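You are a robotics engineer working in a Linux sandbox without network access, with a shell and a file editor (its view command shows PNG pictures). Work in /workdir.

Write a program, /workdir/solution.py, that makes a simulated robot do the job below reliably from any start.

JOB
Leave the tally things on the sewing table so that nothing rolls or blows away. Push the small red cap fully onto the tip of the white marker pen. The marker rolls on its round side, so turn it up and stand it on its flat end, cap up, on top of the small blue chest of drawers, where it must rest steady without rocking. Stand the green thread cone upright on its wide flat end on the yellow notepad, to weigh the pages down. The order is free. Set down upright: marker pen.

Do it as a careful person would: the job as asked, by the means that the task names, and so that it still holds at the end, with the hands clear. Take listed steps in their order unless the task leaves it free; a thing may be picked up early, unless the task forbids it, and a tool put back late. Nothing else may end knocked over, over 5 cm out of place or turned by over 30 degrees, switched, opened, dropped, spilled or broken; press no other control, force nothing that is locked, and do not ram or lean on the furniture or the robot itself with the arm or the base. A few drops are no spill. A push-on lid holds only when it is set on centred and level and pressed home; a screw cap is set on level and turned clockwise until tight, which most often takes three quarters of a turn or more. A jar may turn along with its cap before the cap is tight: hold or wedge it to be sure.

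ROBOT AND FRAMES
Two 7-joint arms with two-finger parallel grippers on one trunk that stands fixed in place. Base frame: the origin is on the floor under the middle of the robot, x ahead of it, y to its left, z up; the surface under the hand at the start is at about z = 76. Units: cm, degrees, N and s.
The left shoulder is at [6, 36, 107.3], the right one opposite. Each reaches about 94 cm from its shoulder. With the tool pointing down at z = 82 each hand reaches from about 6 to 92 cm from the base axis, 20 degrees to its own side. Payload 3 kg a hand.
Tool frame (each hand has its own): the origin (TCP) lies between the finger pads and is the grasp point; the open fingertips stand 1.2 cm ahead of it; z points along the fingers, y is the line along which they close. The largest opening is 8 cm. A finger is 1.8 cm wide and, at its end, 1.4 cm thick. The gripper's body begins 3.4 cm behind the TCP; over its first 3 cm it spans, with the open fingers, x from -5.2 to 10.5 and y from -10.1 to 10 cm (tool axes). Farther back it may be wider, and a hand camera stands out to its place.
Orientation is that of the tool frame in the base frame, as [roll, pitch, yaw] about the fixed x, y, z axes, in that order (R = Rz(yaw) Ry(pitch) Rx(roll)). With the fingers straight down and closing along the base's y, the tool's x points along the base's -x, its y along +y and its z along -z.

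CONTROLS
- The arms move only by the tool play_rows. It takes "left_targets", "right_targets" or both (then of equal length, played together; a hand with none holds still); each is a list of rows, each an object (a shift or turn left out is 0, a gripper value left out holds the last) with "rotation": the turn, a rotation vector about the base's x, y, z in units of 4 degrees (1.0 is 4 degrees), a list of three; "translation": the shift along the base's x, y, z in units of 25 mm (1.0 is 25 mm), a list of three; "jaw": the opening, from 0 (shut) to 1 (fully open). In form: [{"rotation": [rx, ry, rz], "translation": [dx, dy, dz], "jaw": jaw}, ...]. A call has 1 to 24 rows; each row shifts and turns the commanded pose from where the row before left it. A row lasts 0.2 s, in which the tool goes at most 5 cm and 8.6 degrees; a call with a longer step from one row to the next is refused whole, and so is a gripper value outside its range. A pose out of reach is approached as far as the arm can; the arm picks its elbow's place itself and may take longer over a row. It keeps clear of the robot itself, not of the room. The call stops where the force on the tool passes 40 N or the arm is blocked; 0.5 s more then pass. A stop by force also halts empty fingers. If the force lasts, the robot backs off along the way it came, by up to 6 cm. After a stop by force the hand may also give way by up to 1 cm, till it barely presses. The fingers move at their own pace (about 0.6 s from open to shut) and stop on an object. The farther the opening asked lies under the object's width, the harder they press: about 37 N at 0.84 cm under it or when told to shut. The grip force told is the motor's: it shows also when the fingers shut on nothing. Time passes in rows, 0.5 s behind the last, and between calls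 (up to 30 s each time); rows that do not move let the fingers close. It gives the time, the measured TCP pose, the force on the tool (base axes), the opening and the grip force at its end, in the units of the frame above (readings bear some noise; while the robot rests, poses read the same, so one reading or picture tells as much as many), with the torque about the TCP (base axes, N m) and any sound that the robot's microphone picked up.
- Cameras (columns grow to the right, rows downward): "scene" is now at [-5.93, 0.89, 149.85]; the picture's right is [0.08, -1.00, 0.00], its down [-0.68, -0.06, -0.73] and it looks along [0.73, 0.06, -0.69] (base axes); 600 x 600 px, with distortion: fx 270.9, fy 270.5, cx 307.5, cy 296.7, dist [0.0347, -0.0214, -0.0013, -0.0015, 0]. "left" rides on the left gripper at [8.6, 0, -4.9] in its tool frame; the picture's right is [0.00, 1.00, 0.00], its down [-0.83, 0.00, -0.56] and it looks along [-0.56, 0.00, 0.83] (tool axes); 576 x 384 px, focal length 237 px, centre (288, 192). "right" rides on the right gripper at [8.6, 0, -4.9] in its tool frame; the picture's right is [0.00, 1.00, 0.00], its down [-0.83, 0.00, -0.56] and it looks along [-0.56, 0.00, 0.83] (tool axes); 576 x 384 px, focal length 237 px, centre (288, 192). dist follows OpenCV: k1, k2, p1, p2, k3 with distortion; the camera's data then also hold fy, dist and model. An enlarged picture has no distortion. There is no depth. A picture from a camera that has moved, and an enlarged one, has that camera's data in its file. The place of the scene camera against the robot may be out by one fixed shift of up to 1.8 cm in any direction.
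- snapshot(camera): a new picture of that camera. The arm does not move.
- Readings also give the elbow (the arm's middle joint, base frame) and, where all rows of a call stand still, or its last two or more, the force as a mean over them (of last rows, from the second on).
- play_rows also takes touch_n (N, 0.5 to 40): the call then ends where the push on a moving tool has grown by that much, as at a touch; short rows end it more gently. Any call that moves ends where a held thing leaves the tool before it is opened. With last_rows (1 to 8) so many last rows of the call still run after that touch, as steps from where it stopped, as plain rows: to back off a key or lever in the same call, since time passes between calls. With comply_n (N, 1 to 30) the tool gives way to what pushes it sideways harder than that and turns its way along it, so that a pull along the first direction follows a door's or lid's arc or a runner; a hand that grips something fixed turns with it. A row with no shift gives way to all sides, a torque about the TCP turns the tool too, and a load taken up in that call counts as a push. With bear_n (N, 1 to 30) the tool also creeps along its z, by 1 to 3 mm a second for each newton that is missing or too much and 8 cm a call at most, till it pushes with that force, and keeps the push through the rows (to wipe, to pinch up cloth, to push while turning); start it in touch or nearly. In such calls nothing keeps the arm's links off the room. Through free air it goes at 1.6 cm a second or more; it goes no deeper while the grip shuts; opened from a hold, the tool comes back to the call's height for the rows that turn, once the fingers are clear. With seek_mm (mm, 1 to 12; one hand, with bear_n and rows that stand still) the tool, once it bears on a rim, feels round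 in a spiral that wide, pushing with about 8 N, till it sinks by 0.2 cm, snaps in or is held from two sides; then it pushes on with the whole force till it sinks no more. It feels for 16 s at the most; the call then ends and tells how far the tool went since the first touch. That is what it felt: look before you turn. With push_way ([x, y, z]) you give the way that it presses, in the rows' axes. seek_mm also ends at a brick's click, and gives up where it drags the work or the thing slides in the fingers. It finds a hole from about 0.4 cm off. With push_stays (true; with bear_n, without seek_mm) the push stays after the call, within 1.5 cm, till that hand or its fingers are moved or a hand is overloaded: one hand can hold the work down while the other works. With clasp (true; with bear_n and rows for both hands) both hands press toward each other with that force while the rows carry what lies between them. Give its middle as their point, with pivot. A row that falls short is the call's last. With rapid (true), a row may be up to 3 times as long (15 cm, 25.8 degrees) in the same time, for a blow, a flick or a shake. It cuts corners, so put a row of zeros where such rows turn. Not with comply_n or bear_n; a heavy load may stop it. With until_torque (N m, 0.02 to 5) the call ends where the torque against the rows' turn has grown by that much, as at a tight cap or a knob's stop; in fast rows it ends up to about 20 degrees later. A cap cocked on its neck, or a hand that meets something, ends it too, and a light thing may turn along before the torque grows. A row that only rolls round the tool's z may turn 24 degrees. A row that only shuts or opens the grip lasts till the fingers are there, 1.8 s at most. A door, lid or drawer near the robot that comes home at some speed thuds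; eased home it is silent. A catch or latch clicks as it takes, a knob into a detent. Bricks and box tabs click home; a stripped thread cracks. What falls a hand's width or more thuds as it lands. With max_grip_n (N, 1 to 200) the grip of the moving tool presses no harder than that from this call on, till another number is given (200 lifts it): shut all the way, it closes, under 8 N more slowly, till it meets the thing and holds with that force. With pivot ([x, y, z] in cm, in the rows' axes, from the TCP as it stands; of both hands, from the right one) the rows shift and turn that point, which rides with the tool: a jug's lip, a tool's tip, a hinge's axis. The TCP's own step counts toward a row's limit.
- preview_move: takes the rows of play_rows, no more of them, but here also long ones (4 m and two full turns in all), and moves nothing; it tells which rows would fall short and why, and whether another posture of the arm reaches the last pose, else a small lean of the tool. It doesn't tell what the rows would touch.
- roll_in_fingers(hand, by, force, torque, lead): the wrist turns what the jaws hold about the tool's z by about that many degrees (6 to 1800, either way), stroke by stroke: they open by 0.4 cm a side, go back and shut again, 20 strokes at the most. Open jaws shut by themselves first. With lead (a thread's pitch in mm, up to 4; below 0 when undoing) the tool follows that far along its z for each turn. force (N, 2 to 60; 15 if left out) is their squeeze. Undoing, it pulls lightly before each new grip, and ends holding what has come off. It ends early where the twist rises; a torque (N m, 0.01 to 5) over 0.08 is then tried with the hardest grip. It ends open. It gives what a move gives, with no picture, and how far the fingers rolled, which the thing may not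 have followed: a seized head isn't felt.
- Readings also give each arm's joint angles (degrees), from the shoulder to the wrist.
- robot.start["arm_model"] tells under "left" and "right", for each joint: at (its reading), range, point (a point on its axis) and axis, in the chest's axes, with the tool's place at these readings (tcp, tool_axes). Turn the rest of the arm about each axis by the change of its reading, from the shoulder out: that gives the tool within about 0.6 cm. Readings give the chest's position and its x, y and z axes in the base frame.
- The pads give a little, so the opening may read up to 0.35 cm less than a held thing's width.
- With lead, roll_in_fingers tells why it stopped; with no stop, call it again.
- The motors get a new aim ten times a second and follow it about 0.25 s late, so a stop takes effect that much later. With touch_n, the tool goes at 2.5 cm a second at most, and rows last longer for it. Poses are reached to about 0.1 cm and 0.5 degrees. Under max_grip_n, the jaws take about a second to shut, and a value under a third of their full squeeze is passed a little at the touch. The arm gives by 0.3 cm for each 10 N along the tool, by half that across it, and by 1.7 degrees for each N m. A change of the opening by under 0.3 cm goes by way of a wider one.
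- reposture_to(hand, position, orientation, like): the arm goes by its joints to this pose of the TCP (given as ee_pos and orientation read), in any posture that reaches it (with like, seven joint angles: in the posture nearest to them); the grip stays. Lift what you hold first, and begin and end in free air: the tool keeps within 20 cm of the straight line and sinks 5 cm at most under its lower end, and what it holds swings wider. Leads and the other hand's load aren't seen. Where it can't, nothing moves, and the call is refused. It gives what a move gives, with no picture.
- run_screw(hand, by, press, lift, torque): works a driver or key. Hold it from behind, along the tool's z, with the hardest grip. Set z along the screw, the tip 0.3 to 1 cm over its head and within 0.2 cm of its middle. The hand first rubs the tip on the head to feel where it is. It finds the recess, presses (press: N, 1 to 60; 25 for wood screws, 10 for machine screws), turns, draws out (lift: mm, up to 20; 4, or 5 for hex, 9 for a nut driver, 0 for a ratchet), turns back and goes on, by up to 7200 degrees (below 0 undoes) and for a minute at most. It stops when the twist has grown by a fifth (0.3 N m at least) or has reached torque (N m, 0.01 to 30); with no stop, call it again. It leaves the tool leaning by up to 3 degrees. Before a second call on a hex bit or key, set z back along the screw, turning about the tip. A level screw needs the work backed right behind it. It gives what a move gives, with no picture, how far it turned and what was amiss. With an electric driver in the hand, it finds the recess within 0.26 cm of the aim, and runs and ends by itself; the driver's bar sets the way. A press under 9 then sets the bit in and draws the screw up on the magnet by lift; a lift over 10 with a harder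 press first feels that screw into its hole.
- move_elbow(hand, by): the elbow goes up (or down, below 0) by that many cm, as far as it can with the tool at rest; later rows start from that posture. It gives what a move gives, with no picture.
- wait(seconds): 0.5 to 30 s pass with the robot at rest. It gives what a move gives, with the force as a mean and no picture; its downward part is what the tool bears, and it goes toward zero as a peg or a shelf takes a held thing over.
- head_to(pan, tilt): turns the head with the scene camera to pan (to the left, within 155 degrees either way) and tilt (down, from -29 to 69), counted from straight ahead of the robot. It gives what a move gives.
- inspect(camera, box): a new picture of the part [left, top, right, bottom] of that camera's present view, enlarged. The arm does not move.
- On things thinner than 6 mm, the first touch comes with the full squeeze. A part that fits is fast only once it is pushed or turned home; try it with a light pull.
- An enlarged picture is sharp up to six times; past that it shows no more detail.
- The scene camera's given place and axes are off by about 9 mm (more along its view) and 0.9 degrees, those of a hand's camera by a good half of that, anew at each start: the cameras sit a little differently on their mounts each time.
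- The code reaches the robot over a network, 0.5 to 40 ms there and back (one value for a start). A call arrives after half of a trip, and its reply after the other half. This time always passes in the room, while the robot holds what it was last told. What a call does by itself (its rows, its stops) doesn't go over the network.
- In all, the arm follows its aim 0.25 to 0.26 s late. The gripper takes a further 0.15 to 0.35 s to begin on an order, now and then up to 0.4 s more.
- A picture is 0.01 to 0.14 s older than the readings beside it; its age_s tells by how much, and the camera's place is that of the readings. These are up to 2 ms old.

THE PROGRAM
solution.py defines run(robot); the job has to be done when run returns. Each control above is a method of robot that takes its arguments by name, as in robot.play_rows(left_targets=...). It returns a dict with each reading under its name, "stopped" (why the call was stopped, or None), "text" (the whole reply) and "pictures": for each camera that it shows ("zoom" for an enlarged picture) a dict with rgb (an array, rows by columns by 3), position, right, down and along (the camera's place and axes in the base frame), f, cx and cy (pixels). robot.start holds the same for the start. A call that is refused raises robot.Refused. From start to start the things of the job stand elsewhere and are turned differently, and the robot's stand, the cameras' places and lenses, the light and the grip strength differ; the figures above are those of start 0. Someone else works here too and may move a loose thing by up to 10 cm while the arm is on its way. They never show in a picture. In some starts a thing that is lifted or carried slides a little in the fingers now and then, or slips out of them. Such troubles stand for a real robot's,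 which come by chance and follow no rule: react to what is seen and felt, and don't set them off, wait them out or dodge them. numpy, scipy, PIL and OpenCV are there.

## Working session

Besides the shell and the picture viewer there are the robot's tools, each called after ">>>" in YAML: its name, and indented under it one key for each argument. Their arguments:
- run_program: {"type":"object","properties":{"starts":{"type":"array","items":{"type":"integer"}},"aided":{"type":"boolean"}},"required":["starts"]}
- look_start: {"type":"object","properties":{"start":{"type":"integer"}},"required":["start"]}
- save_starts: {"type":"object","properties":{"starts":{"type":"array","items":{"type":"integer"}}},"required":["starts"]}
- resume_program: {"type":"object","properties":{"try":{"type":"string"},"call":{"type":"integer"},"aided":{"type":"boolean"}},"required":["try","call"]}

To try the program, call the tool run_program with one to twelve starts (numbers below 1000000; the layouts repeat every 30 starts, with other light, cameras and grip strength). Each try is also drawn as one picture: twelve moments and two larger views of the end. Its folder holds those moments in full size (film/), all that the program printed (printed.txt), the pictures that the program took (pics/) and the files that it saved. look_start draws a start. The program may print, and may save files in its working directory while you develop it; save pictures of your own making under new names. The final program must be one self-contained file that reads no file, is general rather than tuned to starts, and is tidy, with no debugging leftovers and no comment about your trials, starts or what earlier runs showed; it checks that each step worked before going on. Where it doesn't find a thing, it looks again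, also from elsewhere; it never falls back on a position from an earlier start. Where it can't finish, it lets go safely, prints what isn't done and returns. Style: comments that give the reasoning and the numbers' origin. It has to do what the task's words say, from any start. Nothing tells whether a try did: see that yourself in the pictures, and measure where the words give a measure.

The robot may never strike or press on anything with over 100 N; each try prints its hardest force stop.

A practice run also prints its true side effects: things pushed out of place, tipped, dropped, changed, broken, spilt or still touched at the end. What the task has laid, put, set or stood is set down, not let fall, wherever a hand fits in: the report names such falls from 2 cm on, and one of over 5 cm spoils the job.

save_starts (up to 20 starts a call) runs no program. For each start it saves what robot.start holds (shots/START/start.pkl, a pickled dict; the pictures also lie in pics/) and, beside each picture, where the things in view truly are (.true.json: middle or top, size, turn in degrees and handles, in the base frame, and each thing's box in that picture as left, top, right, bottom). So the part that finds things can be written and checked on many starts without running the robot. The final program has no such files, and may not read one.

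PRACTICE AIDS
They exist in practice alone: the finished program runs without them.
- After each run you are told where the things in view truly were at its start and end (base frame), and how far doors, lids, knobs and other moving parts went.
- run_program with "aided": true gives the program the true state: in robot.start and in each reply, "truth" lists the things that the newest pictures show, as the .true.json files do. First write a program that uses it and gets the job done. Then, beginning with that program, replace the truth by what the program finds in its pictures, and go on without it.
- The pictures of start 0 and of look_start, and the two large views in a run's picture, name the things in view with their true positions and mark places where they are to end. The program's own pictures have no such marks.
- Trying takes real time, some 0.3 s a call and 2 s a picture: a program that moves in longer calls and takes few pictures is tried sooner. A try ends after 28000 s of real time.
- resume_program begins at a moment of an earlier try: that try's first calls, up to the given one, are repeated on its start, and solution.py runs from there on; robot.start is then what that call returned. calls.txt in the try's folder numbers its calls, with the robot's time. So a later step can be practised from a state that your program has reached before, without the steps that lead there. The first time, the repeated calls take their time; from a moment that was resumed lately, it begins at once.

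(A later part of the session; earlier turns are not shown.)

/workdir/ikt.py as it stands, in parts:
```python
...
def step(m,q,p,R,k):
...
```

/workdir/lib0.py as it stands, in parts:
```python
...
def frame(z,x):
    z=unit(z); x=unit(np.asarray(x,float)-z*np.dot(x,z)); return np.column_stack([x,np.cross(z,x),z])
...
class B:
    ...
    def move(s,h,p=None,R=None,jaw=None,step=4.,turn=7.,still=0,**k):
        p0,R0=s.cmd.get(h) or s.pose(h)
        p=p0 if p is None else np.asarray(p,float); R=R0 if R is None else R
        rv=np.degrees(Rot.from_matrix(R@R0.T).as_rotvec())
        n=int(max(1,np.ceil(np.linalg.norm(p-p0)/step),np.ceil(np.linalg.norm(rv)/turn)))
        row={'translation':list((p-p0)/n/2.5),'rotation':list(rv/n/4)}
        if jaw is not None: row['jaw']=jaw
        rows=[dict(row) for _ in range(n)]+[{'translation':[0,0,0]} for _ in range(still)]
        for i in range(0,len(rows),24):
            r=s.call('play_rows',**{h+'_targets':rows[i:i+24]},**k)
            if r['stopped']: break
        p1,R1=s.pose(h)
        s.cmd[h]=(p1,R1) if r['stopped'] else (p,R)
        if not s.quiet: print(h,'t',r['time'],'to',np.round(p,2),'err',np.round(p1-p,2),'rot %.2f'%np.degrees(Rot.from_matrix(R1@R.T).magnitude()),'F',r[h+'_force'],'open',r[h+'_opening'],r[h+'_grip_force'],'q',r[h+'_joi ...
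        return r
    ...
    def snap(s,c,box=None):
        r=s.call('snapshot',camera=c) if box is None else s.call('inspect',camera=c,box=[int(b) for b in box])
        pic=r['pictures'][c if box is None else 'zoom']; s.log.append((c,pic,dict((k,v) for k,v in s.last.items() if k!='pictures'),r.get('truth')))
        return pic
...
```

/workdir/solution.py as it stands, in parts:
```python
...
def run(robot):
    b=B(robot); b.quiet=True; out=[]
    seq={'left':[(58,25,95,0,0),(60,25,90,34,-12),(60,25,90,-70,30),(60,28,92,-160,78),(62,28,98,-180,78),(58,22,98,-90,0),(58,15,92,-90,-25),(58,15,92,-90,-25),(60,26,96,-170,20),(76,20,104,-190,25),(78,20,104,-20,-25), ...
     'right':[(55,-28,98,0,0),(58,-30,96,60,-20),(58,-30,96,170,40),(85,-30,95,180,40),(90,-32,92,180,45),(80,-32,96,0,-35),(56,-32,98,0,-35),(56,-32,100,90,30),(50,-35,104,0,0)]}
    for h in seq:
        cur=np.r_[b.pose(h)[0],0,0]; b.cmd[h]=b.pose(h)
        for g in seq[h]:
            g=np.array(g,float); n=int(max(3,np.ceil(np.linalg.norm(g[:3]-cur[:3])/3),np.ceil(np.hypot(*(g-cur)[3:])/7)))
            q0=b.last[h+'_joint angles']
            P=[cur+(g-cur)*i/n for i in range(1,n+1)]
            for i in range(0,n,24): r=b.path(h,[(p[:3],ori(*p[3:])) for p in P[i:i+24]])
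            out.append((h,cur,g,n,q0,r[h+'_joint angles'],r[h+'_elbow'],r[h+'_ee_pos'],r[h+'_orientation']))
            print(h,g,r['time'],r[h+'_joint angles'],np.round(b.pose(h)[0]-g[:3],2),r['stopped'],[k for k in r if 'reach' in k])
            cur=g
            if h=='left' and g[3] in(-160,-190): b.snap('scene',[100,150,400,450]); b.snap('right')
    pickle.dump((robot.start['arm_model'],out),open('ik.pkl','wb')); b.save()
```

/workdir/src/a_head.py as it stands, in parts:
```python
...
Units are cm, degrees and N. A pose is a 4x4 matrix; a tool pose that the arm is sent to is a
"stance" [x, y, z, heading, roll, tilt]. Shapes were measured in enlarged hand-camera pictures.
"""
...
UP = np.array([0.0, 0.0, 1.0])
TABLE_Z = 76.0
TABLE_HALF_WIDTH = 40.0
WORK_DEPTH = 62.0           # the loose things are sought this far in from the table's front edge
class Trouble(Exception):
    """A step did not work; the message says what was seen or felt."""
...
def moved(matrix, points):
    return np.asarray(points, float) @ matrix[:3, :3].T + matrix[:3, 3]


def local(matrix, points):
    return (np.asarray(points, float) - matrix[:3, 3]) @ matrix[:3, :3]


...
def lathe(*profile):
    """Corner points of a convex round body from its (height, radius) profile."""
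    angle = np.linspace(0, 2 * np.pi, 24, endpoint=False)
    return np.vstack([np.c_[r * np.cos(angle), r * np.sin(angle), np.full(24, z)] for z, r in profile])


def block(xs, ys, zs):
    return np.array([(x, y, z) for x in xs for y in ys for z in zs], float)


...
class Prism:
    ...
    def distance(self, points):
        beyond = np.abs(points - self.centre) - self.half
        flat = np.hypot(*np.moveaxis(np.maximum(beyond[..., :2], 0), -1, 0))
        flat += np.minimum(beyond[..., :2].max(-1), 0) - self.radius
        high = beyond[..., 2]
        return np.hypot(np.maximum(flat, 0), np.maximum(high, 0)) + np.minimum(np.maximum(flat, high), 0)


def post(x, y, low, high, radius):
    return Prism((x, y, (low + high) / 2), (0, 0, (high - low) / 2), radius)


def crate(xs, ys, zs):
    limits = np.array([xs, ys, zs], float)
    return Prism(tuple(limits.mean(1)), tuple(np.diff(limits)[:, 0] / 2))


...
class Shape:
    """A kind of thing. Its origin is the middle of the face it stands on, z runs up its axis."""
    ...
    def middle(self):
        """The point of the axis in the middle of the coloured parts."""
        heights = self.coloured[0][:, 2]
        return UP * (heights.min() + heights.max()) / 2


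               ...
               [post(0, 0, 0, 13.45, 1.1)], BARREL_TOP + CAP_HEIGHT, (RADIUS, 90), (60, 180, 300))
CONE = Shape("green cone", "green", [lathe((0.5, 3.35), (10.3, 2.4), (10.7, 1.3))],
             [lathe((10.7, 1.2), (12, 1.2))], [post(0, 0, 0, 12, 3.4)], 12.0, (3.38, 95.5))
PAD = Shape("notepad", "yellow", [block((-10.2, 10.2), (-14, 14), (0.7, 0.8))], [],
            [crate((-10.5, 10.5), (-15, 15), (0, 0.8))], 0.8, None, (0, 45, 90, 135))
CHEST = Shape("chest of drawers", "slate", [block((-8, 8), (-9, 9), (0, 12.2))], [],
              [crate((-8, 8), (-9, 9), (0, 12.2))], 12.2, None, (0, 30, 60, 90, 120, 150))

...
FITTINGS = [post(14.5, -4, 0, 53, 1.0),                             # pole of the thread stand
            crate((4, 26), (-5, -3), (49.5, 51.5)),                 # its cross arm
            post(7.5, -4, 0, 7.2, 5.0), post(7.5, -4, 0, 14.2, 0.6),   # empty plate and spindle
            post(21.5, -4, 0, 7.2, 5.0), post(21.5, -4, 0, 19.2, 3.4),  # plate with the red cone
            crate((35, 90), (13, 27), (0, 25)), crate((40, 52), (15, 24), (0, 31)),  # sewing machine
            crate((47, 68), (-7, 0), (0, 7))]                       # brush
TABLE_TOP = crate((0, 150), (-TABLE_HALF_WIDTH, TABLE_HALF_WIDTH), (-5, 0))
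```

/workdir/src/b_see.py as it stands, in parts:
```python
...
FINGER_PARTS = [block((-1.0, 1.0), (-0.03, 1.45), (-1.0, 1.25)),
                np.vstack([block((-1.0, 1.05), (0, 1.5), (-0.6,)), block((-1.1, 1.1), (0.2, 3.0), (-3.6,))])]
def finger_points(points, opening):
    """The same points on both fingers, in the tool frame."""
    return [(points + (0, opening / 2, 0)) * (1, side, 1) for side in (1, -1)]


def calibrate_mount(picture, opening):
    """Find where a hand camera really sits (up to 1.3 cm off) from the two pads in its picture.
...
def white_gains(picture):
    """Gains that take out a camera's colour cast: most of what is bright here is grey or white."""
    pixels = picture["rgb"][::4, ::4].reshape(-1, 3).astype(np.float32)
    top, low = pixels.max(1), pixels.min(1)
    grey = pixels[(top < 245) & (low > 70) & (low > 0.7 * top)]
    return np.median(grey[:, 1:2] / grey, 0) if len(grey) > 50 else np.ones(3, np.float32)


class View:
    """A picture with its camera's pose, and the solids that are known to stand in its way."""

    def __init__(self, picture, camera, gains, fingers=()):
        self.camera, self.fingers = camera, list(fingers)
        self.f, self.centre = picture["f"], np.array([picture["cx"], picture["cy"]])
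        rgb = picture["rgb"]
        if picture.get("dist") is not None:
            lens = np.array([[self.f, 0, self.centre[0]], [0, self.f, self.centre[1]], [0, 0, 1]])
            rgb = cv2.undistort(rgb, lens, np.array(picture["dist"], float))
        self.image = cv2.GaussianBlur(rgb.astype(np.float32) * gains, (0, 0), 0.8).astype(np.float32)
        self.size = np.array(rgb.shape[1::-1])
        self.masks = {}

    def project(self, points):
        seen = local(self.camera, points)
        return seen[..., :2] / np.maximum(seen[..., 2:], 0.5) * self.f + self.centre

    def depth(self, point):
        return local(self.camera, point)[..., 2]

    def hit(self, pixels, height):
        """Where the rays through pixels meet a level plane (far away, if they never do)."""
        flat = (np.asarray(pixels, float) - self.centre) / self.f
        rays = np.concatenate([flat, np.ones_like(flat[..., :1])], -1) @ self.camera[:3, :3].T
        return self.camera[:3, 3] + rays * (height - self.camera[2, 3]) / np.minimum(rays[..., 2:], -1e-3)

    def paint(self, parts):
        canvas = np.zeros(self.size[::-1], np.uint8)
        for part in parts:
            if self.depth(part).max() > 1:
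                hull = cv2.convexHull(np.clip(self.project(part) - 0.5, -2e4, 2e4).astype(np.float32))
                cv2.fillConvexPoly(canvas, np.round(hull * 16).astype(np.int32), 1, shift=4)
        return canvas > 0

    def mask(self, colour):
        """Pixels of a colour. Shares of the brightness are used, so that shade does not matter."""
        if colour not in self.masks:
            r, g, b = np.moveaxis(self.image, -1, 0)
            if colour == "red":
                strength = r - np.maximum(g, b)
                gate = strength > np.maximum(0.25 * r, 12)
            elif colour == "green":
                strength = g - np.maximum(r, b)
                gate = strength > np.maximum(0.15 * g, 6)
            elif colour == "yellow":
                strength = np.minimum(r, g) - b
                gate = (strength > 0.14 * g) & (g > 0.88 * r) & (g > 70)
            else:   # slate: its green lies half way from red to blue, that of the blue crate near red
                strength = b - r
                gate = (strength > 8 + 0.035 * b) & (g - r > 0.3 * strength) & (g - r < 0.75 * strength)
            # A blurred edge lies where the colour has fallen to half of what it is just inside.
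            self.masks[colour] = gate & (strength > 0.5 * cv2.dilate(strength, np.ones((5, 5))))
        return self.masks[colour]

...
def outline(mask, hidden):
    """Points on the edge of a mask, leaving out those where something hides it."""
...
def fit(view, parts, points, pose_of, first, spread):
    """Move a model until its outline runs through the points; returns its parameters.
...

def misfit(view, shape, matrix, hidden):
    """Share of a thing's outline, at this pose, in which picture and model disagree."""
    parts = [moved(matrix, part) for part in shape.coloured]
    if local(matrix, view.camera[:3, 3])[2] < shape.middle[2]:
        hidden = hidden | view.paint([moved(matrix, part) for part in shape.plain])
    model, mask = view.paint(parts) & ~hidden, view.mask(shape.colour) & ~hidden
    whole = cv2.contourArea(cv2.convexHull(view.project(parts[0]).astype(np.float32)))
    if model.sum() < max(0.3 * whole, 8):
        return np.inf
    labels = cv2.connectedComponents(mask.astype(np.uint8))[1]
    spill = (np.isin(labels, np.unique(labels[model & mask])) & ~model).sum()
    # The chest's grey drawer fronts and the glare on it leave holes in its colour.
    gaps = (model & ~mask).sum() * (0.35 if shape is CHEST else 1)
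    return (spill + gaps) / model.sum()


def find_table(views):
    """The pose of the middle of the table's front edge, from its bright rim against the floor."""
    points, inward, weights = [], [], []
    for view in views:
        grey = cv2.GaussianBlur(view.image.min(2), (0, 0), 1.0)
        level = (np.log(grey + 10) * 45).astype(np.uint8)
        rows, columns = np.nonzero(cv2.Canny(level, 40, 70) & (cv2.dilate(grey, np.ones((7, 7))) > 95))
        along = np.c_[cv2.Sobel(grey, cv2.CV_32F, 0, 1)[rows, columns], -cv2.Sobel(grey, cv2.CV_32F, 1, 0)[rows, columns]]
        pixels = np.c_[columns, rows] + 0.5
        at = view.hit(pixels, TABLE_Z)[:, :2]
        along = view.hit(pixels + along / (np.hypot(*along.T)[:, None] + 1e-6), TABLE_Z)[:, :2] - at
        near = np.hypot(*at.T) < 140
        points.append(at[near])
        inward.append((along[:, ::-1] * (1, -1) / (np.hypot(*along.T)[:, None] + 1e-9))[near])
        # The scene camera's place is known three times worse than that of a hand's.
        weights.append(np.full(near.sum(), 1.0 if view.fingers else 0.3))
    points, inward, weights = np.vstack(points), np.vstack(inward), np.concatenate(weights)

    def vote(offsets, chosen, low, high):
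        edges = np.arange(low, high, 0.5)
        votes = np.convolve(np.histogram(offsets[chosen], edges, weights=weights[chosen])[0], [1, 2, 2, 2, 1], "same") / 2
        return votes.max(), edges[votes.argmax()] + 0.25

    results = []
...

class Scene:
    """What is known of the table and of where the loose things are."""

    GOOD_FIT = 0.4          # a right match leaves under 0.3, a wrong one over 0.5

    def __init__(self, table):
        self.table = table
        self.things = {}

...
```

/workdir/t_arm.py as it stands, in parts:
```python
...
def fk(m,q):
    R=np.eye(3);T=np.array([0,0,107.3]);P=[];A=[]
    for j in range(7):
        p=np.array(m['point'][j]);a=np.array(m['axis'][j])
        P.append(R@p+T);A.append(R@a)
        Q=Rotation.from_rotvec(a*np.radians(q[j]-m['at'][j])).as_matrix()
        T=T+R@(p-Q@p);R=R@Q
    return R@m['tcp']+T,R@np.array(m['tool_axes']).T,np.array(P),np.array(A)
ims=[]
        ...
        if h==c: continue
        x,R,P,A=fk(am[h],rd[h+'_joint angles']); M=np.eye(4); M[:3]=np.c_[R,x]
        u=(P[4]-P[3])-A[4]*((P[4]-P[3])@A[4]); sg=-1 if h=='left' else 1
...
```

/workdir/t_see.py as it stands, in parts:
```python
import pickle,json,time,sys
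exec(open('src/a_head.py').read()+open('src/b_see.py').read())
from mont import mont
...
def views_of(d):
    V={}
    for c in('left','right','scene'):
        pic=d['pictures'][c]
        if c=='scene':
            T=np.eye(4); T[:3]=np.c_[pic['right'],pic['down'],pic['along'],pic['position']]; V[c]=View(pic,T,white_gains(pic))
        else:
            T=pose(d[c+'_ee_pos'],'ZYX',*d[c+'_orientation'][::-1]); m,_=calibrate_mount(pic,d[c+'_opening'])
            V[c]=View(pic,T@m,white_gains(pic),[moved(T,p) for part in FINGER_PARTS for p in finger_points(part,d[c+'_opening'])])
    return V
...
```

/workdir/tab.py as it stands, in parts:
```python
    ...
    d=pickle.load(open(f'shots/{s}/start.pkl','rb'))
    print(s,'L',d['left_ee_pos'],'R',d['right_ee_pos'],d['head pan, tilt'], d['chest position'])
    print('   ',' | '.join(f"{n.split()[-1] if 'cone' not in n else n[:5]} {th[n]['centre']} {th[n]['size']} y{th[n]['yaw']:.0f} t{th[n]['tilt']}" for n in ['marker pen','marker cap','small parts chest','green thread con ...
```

View /workdir/pics/show.png

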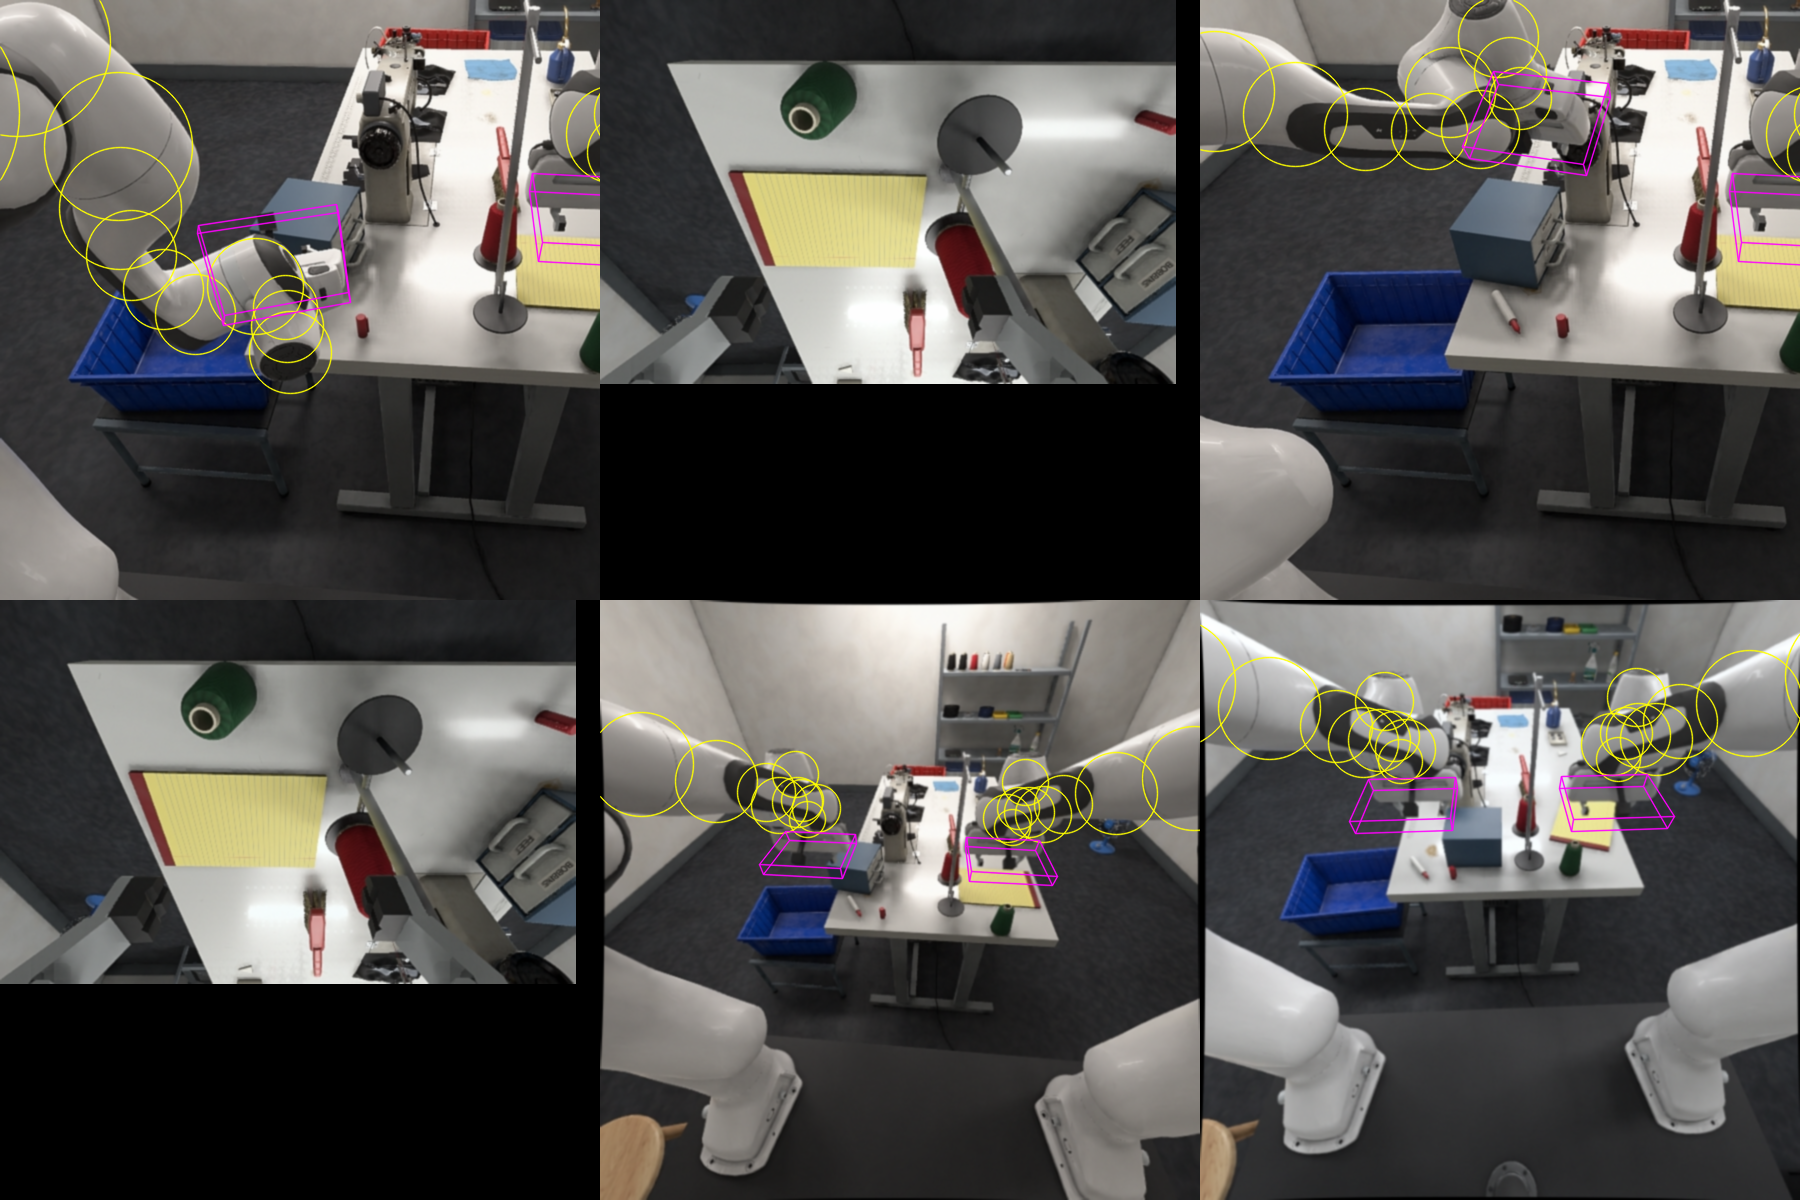

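```bash
cd /workdir; python3 - <<'EOF'
s=open('src/a_head.py').read()
s=s.replace('''CONE = Shape("green cone", "green", [lathe((0.5, 3.35), (10.3, 2.4), (10.7, 1.3))],''','''CONE = Shape("green cone", "green", [lathe((0.5, 3.3), (10.3, 2.37), (10.7, 1.3))],''')
s=s.replace('''[block((-10.2, 10.2), (-14, 14), (0.7, 0.8))]''','''[block((-10.5, 10.5), (-13.7, 13.7), (0.4, 0.8))]''')
s=s.replace('''[crate((-10.5, 10.5), (-15, 15), (0, 0.8))]''','''[crate((-10.5, 10.5), (-13.7, 13.7), (0, 0.8))]''')
s=s.replace('''              [crate((-8, 8), (-9, 9), (0, 12.2))], 12.2, None, (0, 30, 60, 90, 120, 150))''',
'''              [crate((-8, 8), (-9, 9), (0, 12.2)), crate((-10.8, 10.8), (-4, 4), (0, 8.6))],  # with handles
              12.2, None, (0, 30, 60, 90, 120, 150))''')
s=s.replace('''TABLE_TOP = crate((0, 150), (-TABLE_HALF_WIDTH, TABLE_HALF_WIDTH), (-5, 0))
''','')
s=s.replace('''        return np.hypot(np.maximum(flat, 0), np.maximum(high, 0)) + np.minimum(np.maximum(flat, high), 0)
''','''        return np.hypot(np.maximum(flat, 0), np.maximum(high, 0)) + np.minimum(np.maximum(flat, high), 0)

    def corners(self):
        if self.radius:
            return lathe((-self.half[2], self.radius), (self.half[2], self.radius)) + self.centre
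        return block(*[(-half, half) for half in self.half]) + self.centre
''')
open('src/a_head.py','w').write(s)

s=open('src/b_see.py').read()
s=s.replace('''            self.masks[colour] = gate & (strength > 0.5 * cv2.dilate(strength, np.ones((5, 5))))''',
'''            inside = cv2.dilate(np.where(gate, strength, 0), np.ones((5, 5)))
            self.masks[colour] = (inside > 0) & (strength > 0.5 * inside)''')
i=s.index('def misfit'); j=s.index('def find_table')
s=s[:i]+'''def self_hidden(view, shape, matrix):
    """The part of a view in which a thing's plain parts stand in front of its coloured ones."""
    camera, heights = local(matrix, view.camera[:3, 3])[2], shape.coloured[0][:, 2]
    return view.paint([moved(matrix, part) for part in shape.plain
                       if (camera < heights.min() if part[:, 2].mean() < heights.min() else camera > heights.max())])


def misfit(view, shape, matrix, hidden):
    """Share of a thing's area, at this pose, on which picture and model disagree; None if unseen."""
    parts = [moved(matrix, part) for part in shape.coloured]
    if view.depth(parts[0]).min() < 1:
        return None
    hidden = hidden | self_hidden(view, shape, matrix)
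    model, mask = view.paint(parts) & ~hidden, view.mask(shape.colour) & ~hidden
    share = model.sum() / cv2.contourArea(cv2.convexHull(view.project(parts[0]).astype(np.float32)))
    if share < 0.3 or model.sum() < 8:
        return None
    labels = cv2.connectedComponents(mask.astype(np.uint8))[1]
    spill = (np.isin(labels, np.unique(labels[model & mask])) & ~model).sum()
    # The chest's grey drawer fronts and the glare on it leave holes in its colour.
    gaps = (model & ~mask).sum() * (0.5 if shape is CHEST else 1)
    # What is half hidden is easier to match wrongly.
    return (spill + gaps) / model.sum() + 0.2 * max(1 - share, 0)


'''+s[j:s.index('class Scene')]+'''def stands(matrix):
    return matrix[2, 2] > 0.9


class Scene:
    """What is known of the table and of where the loose things are."""

    def __init__(self, table):
        self.table = table
        self.things = {}

    def on_table(self, point, margin=0.0):
        x, y, _ = local(self.table, point)
        return margin < x < WORK_DEPTH and abs(y) < TABLE_HALF_WIDTH - margin

    def over(self, base, point, margin=0.0):
        """Whether a point lies over the chest or the pad, that far in from its edge."""
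        return base in self.things and bool(
            (np.abs(local(self.things[base], point)[:2]) < np.array(base.prisms[0].half[:2]) - margin).all())

    def floor(self, point):
        """Height of the surface that something at this point rests on."""
        bases = [base for base in (CHEST, PAD) if self.over(base, point) and point[2] > TABLE_Z + base.height - 0.5]
        return TABLE_Z + (bases[0].height if bases else 0)

    def obstacles(self, skip=()):
        return [(self.table, FITTINGS)] + [(matrix, shape.prisms) for shape, matrix in self.things.items()
                                           if shape is not PAD and shape not in skip]

    def hidden(self, view, shape, point):
        """The part of a view in which something known may stand in front of a thing at this point."""
        solids = [moved(self.table, prism.corners()) for prism in FITTINGS]
        for other, matrix in self.things.items():
            if other not in (shape, PAD) and not self.over(other, point):
                solids += [moved(matrix, part) for part in other.coloured + other.plain]
        eye = view.camera[:3, 3]
        nearer = [solid for solid in solids
                  if shape is PAD or np.hypot(*(solid.mean(0) - eye)[:2]) < np.hypot(*(point - eye)[:2])]
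        return view.paint(view.in_hand + nearer)

    def agreement(self, view, shape):
        """The misfit of a thing at the place where it is thought to be."""
        matrix = self.things[shape]
        return misfit(view, shape, matrix, self.hidden(view, shape, moved(matrix, shape.middle)))

    def patches(self, view, shape):
        """Where patches of the right colour and size lie, as (point, height of the surface under it)."""
        mask = view.mask(shape.colour) & ~view.paint(view.in_hand)
        _, _, stats, centres = cv2.connectedComponentsWithStats(mask.astype(np.uint8))
        size = np.ptp(shape.coloured[0], axis=0)
        broadside = size.prod() / size.min()
        rises = [shape.middle[2]] + ([shape.lying[0]] if shape.lying else [])
        found = []
        for area, centre in zip(stats[1:, cv2.CC_STAT_AREA], centres[1:] + 0.5):
            for floor in (TABLE_Z, TABLE_Z + PAD.height, TABLE_Z + CHEST.height) if shape.lying else (TABLE_Z,):
                points = [view.hit(centre, floor + rise) for rise in rises]
                # Seen end on or half hidden it is much smaller, and the chest shows up to three faces.
                points = [point for point in points if self.on_table(point, -3)
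                          and (not shape.lying or self.floor(point) == floor)
                          and area >= 8 and 0.12 < area * (view.depth(point) / view.f) ** 2 / broadside < 2.5]
                found += [(point, floor) for point in points[:1]]
        return found

    def match(self, view, shape, point, floor):
        """The best (misfit, pose) for a thing that rests on the floor given and shows at this point."""
        hidden = self.hidden(view, shape, point)
        reach = 1.3 * np.ptp(shape.coloured[0], axis=0).max() * view.f / view.depth(point)
        points = outline(view.mask(shape.colour), hidden)
        points = points[np.linalg.norm(points - view.project(point), axis=1) < reach]
        rests = [((0, 0), 0)] + [(shape.lying, heading) for heading in range(0, 360, 60) if shape.lying]
        results = [(np.inf, None)]
        for (rise, lean), heading in rests if len(points) >= 10 else ():
            height = floor + rise + shape.middle[2] * np.cos(np.radians(lean))
            at = view.hit(view.project(point), height)

            def pose_of(x):
                return pose((x[0], x[1], height), "ZYZ", x[2], lean, x[3]) @ pose(-shape.middle)

            for spin in shape.spins if height < view.camera[2, 3] - 1 else ():
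                matrix = pose_of(fit(view, shape.coloured, points, pose_of, (*at[:2], heading, spin),
                                     (5, 5, 40 if lean else 1e-3, 40)))
                error = misfit(view, shape, matrix, hidden)
                if error is not None and self.on_table(moved(matrix, shape.middle), -3):
                    # From afar a thing can look the same lying and standing; standing is the safer guess.
                    results.append((error + bool(lean) * 0.002 * view.depth(at), matrix))
        return min(results, key=lambda result: result[0])


'''
s=s.replace('''    def __init__(self, picture, camera, gains, fingers=()):
        self.camera, self.fingers = camera, list(fingers)''','''    def __init__(self, picture, camera, gains, in_hand=()):
        self.camera, self.in_hand = camera, list(in_hand)''').replace('view.fingers','view.in_hand')
s=s.replace("and the solids that are known to stand in its way.","and the fingers and held thing that stand in its way.")
open('src/b_see.py','w').write(s)
EOF
cat > src/c_move.py <<'EOF'
# ------------------------------------------------------------------------------------ moving

def tool_pose(stance):
    """At heading 0 and tilt 0 the fingers point down and the camera is on the robot's side.

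    A positive tilt raises the camera. The heading is not wrapped: it follows the last joint.
    """
    return pose(stance[:3], "ZXY", stance[3], stance[4], stance[5] + 180)


def tool_turns(stances):
    angles = stances[..., 3:].reshape(-1, 3) + (0, 0, 180)
    return Rotation.from_euler("ZXY", angles, degrees=True).as_matrix().reshape(stances.shape[:-1] + (3, 3))


def stance_of(matrix, near):
    heading, roll, tilt = Rotation.from_matrix(matrix[:3, :3] * (-1, 1, -1)).as_euler("ZXY", degrees=True)
    return np.r_[matrix[:3, 3], near + (heading - near + 180) % 360 - 180, roll, tilt]


def shifted(stances, shift):
    return stances + np.concatenate([shift, np.zeros_like(shift)], -1)


def drawn_back(stances, distance):
    return shifted(stances, -distance * tool_turns(stances)[..., 2])


def upright(hold, foot, heading):
    """The stance at which a thing, at the pose hold in the tool, stands upright on the point foot."""
    x, y, z = hold[:3, 2] * (-1, 1, -1)
    stance = np.array([0, 0, 0, heading, np.degrees(np.arcsin(y)), np.degrees(np.arctan2(-x, z))])
    return shifted(stance, foot - moved(tool_pose(stance), hold[:3, 3]))


def subdivide(paths, cm, degrees):
    """Paths (..., waypoint, 6) in steps no longer than given, without their first points."""
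    pieces = []
    for start, end in zip(np.moveaxis(paths, -2, 0)[:-1], np.moveaxis(paths, -2, 0)[1:]):
        change = end - start
        longest = max(np.linalg.norm(change[..., :3], axis=-1).max() / cm,
                      np.linalg.norm(change[..., 3:], axis=-1).max() / degrees)
        count = int(np.ceil(longest - 1e-6))
        pieces += [start + change * (i + 1) / count for i in range(count)]
    return np.stack(pieces or [paths[..., -1, :]], -2)


# Balls (x, y, z, radius) that fill out the hand in the tool frame. Body and camera begin 3.4 cm
# behind the grasp point; the body is 20 cm wide, the camera stands out to x = 10.5 and is narrow.
HAND_BALLS = np.array(
    [(x, y, -4.9, 1.5) for x in (-3.7, -0.9, 1.9) for y in np.linspace(-8.6, 8.6, 8)]
    + [(x, y, z, 1.5) for x in (4.4, 6.7, 9.0) for y in (-1.3, 1.3) for z in (-4.9, -7.5)]
    + [(-0.5, y, -8.5, 3.8) for y in (-6.6, -2.2, 2.2, 6.6)] + [(6.5, 0, -9, 3.2)]
    + [(0, 0, z, 5.3) for z in (-13, -17.5, -22, -26)])
FINGER_BALLS = np.array([(0, 0.7, 0.3, 1.0), (0, 0.9, -1.2, 1.1), (0, 1.5, -2.8, 1.5)])
# Balls on the forearm: how far back from the wrist, how far toward its side plate, radius.
FOREARM_BALLS = np.array([(0, 0, 6), (0, 8, 5), (6, 8, 4.5), (12, 7.5, 4.5), (19, 4, 5.5), (26, 0, 6.3),
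                          (32, 0, 6.5), (39, 0, 7.5)])


class Chain:
    """One arm's joints, worked out for many postures at once."""

    def __init__(self, model, chest, plate_side):
        self.points, self.axes = moved(chest, model["point"]), np.array(model["axis"]) @ chest[:3, :3].T
        self.tcp, self.tool = moved(chest, model["tcp"]), chest[:3, :3] @ np.array(model["tool_axes"]).T
        self.at, self.limits, self.plate_side = np.array(model["at"]), np.array(model["range"]), plate_side

    def forward(self, joints):
        """The tool's place and axes, and a point and the axis of each joint."""
        turn, shift, points, axes = np.eye(3)[None], np.zeros((len(joints), 3)), [], []
        for point, axis, angle in zip(self.points, self.axes, np.radians(joints - self.at).T[..., None, None]):
            cross = np.cross(np.eye(3), axis)
            points.append(turn @ point + shift)
            turn = turn @ (np.eye(3) + np.sin(angle) * cross + (1 - np.cos(angle)) * cross @ cross)
            axes.append(turn @ axis)
            shift = points[-1] - turn @ point
        return turn @ self.tcp + shift, turn @ self.tool, np.stack(points, 1), np.stack(axes, 1)

    def forearm(self, points, axes):
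        back = axes[:, 4] * np.sign(((points[:, 3] - points[:, 4]) * axes[:, 4]).sum(1, keepdims=True))
        return (points[:, None, 4] + back[:, None] * FOREARM_BALLS[:, :1]
                + self.plate_side * axes[:, None, 5] * FOREARM_BALLS[:, 1:2])

    def follow(self, joints, steps):
        """Joint angles, miss in cm and forearm balls at each step of paths (path, step, 6).

        Like the robot, this takes the least joint motion that does each step.
        """
        angles, misses, forearms = [], [], []
        for place, turn in zip(np.moveaxis(steps[..., :3], 1, 0), np.moveaxis(tool_turns(steps), 1, 0)):
            for last in (False, False, False, True):
                tcp, tool, points, axes = self.forward(joints)
                # 30 cm of shift weigh as much as a radian of turn.
                error = np.c_[(place - tcp) / 30, np.cross(tool, turn, axis=1).sum(2) / 2]
                if not last:
                    rates = np.concatenate([np.cross(axes, tcp[:, None] - points) / 30, axes], 2)
                    pull = np.linalg.solve(rates.transpose(0, 2, 1) @ rates + 1e-3 * np.eye(6), error[..., None])
                    joints = joints + np.degrees(rates @ pull)[..., 0]
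            angles.append(joints)
            misses.append(30 * np.linalg.norm(error, axis=1))
            forearms.append(self.forearm(points, axes))
        return np.stack(angles, 1), np.stack(misses, 1), np.stack(forearms, 1)


class Link:
    """The robot, with its latest readings."""

    def __init__(self, robot):
        self.robot, self.readings = robot, dict(robot.start)

    def call(self, name, **arguments):
        try:
            reply = getattr(self.robot, name)(**arguments)
        except self.robot.Refused as refusal:
            raise Trouble(f"the robot refused {name}: {refusal}") from None
        self.readings.update(reply)
        return reply


class Arm:
    """One arm with its gripper and camera."""

    LEAST_ROOM = 0.4        # cm; things are placed to about 0.3 cm
    LEAST_MARGIN = 5.0      # degrees; at a joint's limit the robot swings its elbow far out

    def __init__(self, name, link):
        self.name, self.link = name, link
        start = link.readings
        chest = np.eye(4)
        chest[:3] = np.c_[np.transpose(start["chest axes"]), start["chest position"]]
        self.chain = Chain(start["arm_model"][name], chest, -1 if name == "left" else 1)
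        self.aim = stance_of(self.pose, 0)
        self.gains = white_gains(start["pictures"][name])
        self.mount, self.mount_quality = calibrate_mount(start["pictures"][name], self.opening)
        self.load = self.hold = None    # the shape that is held, and its pose in the tool frame
        self.scene = self.other = None

    def reading(self, key):
        return np.array(self.link.readings[f"{self.name}_{key}"], float)

    @property
    def pose(self):
        return pose(self.reading("ee_pos"), "ZYX", *self.reading("orientation")[::-1])

    @property
    def stance(self):
        return stance_of(self.pose, self.aim[3])

    @property
    def opening(self):
        return float(self.reading("opening"))

    # Pictures

    def view_of(self, picture, with_load=True):
        parts = [finger for part in FINGER_PARTS for finger in finger_points(part, self.opening)]
        if self.load and with_load:
            parts += [moved(self.hold, part) for part in self.load.coloured + self.load.plain]
        return View(picture, self.pose @ self.mount, self.gains, [moved(self.pose, part) for part in parts])

    def snapshot(self):
        return self.link.call("snapshot", camera=self.name)["pictures"][self.name]

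    def close_up(self, points):
        """An enlarged picture that takes in these points."""
        lens = self.link.robot.start["pictures"][self.name]
        size = np.array(lens["rgb"].shape[1::-1])
        seen = local(self.pose @ self.mount, points)
        pixels = np.clip(seen[:, :2] / np.maximum(seen[:, 2:], 1) * lens["f"] + (lens["cx"], lens["cy"]), 0, size)
        # A box of the picture's own proportions; past six times an enlargement shows no more.
        box = np.floor(size * np.clip((np.ptp(pixels, axis=0) / size).max(), 1 / 6, 1))
        corner = np.clip(np.round((pixels.min(0) + pixels.max(0) - box) / 2), 0, size - box)
        reply = self.link.call("inspect", camera=self.name, box=[int(edge) for edge in (*corner, *(corner + box))])
        return reply["pictures"]["zoom"]

    # Planning

    def balls(self):
        """Middles and radii of the balls that fill out this arm as it stands."""
        _, _, points, axes = self.chain.forward(self.reading("joint angles")[None])
        return (np.vstack([moved(self.pose, HAND_BALLS[:, :3]), self.chain.forearm(points, axes)[0]]),
                np.r_[HAND_BALLS[:, 3], FOREARM_BALLS[:, 2]])

    def room(self, centres, radii, obstacles, floor):
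        """The least gap between balls (..., ball, 3) and the obstacles, the floor and the other arm."""
        gaps = centres[..., 2] - floor
        for matrix, prisms in obstacles:
            inside = local(matrix, centres)
            for prism in prisms:
                gaps = np.minimum(gaps, prism.distance(inside))
        for centre, radius in zip(*[values[-len(FOREARM_BALLS) - 9:] for values in self.other.balls()]):
            # The robot keeps its arms well apart, and would leave the path to do so.
            gaps = np.minimum(gaps, np.linalg.norm(centres - centre, axis=-1) - radius - 4)
        return (gaps - radii).min(-1)

    def cost(self, paths, joints, opening, obstacles, load=None, floor=None, ends_only=False):
        """What speaks against each path (path, waypoint, 6), and the joint angles at its end.

        The cost is infinite where a path is out of reach or blocked. load is a held (shape, hold).
        With a floor given the hand is at work there, and only the fingers may come down to it.
        ends_only is for looking ahead, where the way between two stances is chosen later.
        """
        steps = subdivide(paths, *((8, 18) if ends_only else (2, 8)))
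        checked = slice(-1, None) if ends_only else slice(None)
        tips = np.vstack(finger_points(FINGER_BALLS[:, :3], opening))
        tip_radii = np.tile(FINGER_BALLS[:, 3], 2)
        if load:
            shape, hold = load
            radius = shape.prisms[0].radius
            axis = np.outer(np.linspace(radius, shape.height - radius, 7), UP)
            tips, tip_radii = np.vstack([tips, moved(hold, axis)]), np.r_[tip_radii, np.full(7, radius)]
        turns, places = np.swapaxes(tool_turns(steps[:, checked]), -1, -2), steps[:, checked, None, :3]
        room = np.minimum(self.room(HAND_BALLS[:, :3] @ turns + places, HAND_BALLS[:, 3], obstacles, floor or TABLE_Z),
                          self.room(tips @ turns + places, tip_radii, obstacles, 0 if floor else TABLE_Z))
        costs, joints = np.full(len(paths), np.inf), np.broadcast_to(joints, (len(paths), 7)).copy()
        free = np.flatnonzero(room.min(1) > self.LEAST_ROOM)
        if len(free):
            angles, misses, forearms = self.chain.follow(joints[free], steps[free])
            room = np.minimum(room[free], self.room(forearms[:, checked], FOREARM_BALLS[:, 2], obstacles, TABLE_Z))
            margin = np.minimum(angles - self.chain.limits[:, 0], self.chain.limits[:, 1] - angles).min(2)
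            # The arm loses a way to move when it is stretched (elbow under 27 degrees) or the wrist is straight.
            margin = np.minimum(margin, angles[..., 3] - 27)
            straight = np.exp(-(angles[..., 5] / 10) ** 2)
            crowding = 30 * np.exp(-room / 1.2) + 30 * np.exp(-margin[:, checked] / 8) + 6 * straight[:, checked]
            swing = np.abs(np.diff(angles, axis=1, prepend=joints[free, None])).max(2).sum(1)
            allowed = (room.min(1) > self.LEAST_ROOM) & (margin.min(1) > self.LEAST_MARGIN) & (misses.max(1) < 0.5)
            costs[free] = np.where(allowed, crowding.max(1) + crowding.mean(1) + swing / 40, np.inf)
            joints[free] = angles[:, -1]
        return costs, joints

    def route(self, goal, opening):
        """The best way to a stance: straight, or up, across (perhaps nearer the robot) and down."""
        start = self.aim
        paths = [np.linspace(start, goal, 5)]
        for rise in (0, 4, 9, 15, 23):
            up, down = start.copy(), goal.copy()
            up[2] = down[2] = max(start[2], goal[2]) + rise
            for inward in (0, 12, 24):
                for turned in (0.5, 0, 1):
                    between = shifted((up + down) / 2, -inward * self.scene.table[:3, 0])
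                    between[3:] = up[3:] + turned * (down - up)[3:]
                    paths.append([start, up, between, down, goal])
        paths = np.array(paths)
        load = self.load and (self.load, self.hold)
        costs = np.linalg.norm(np.diff(paths[..., :3], axis=1), axis=2).sum(1) / 12
        if load:    # a thing that slips should have a short fall, and the table under it
            costs += paths[..., 2].max(1) / 3 + [8 * (not self.scene.on_table(path[2, :3], 4)) for path in paths]
        # The short ways are tried first, as one of them mostly does.
        for batch in np.array_split(np.argsort(costs), [4, 16]):
            against = self.cost(paths[batch], self.reading("joint angles"), opening, self.scene.obstacles(), load)[0]
            if np.isfinite(against).any():
                return paths[batch[np.argmin(against + costs[batch])]][1:]
        return None

    # Moving

    def play(self, stances, opening=None, cm=3.0, degrees=7.0, **options):
        """Go through stances on straight lines; returns why the robot stopped early, or None."""
        steps = subdivide(np.vstack([self.aim, stances]), cm, degrees)
        turns = Rotation.from_matrix(tool_turns(np.vstack([self.aim, steps])))
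        # Rows count shifts in 2.5 cm and turns in 4 degrees, and the jaw in its full 8 cm.
        rows = [{"translation": (shift / 2.5).tolist(), "rotation": (turn / 4).tolist()} for shift, turn in
                zip(np.diff(steps[:, :3], axis=0, prepend=self.aim[None, :3]),
                    (turns[1:] * turns[:-1].inv()).as_rotvec(degrees=True))]
        if opening is not None:
            rows[0]["jaw"] = opening / 8
        for first in range(0, len(rows), 24):
            reply = self.link.call("play_rows", **{self.name + "_targets": rows[first:first + 24]}, **options)
            self.aim = steps[:first + 24][-1]
            off = self.stance - self.aim
            # The robot counts on from its aim, but from where it is after a stop or a miss.
            if reply["stopped"] or np.linalg.norm(off[:3]) > 0.3 or np.linalg.norm(off[3:]) > 1.2:
                self.aim = self.stance
            if reply["stopped"]:
                return reply["stopped"]
            if np.linalg.norm(off[:3]) > 1.5 or np.linalg.norm(off[3:]) > 5:
                raise Trouble(f"the {self.name} hand fell short by {np.linalg.norm(off[:3]):.1f} cm")
        return None

    def go(self, stances, opening=None, **options):
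        """Like play, for a move on which nothing should be met."""
        stopped = self.play(stances, opening, **options)
        if stopped:
            raise Trouble(f"the {self.name} hand was stopped: {stopped}")

    def travel(self, goals, opening=None):
        """Go to the first of the goals to which there is a free way, and return its index."""
        for index, goal in enumerate(goals):
            path = self.route(goal, max(self.opening, opening or 0))
            if path is not None:
                self.go(path, opening)
                return index
        raise Trouble(f"there is no free way for the {self.name} hand")

    def grip(self, opening, **options):
        """Open or shut the fingers; the further rows give them time to get there."""
        self.link.call("play_rows", **{self.name + "_targets": [{"jaw": opening / 8}, {}, {}]}, **options)


EOF
```

```text
(no output)
```

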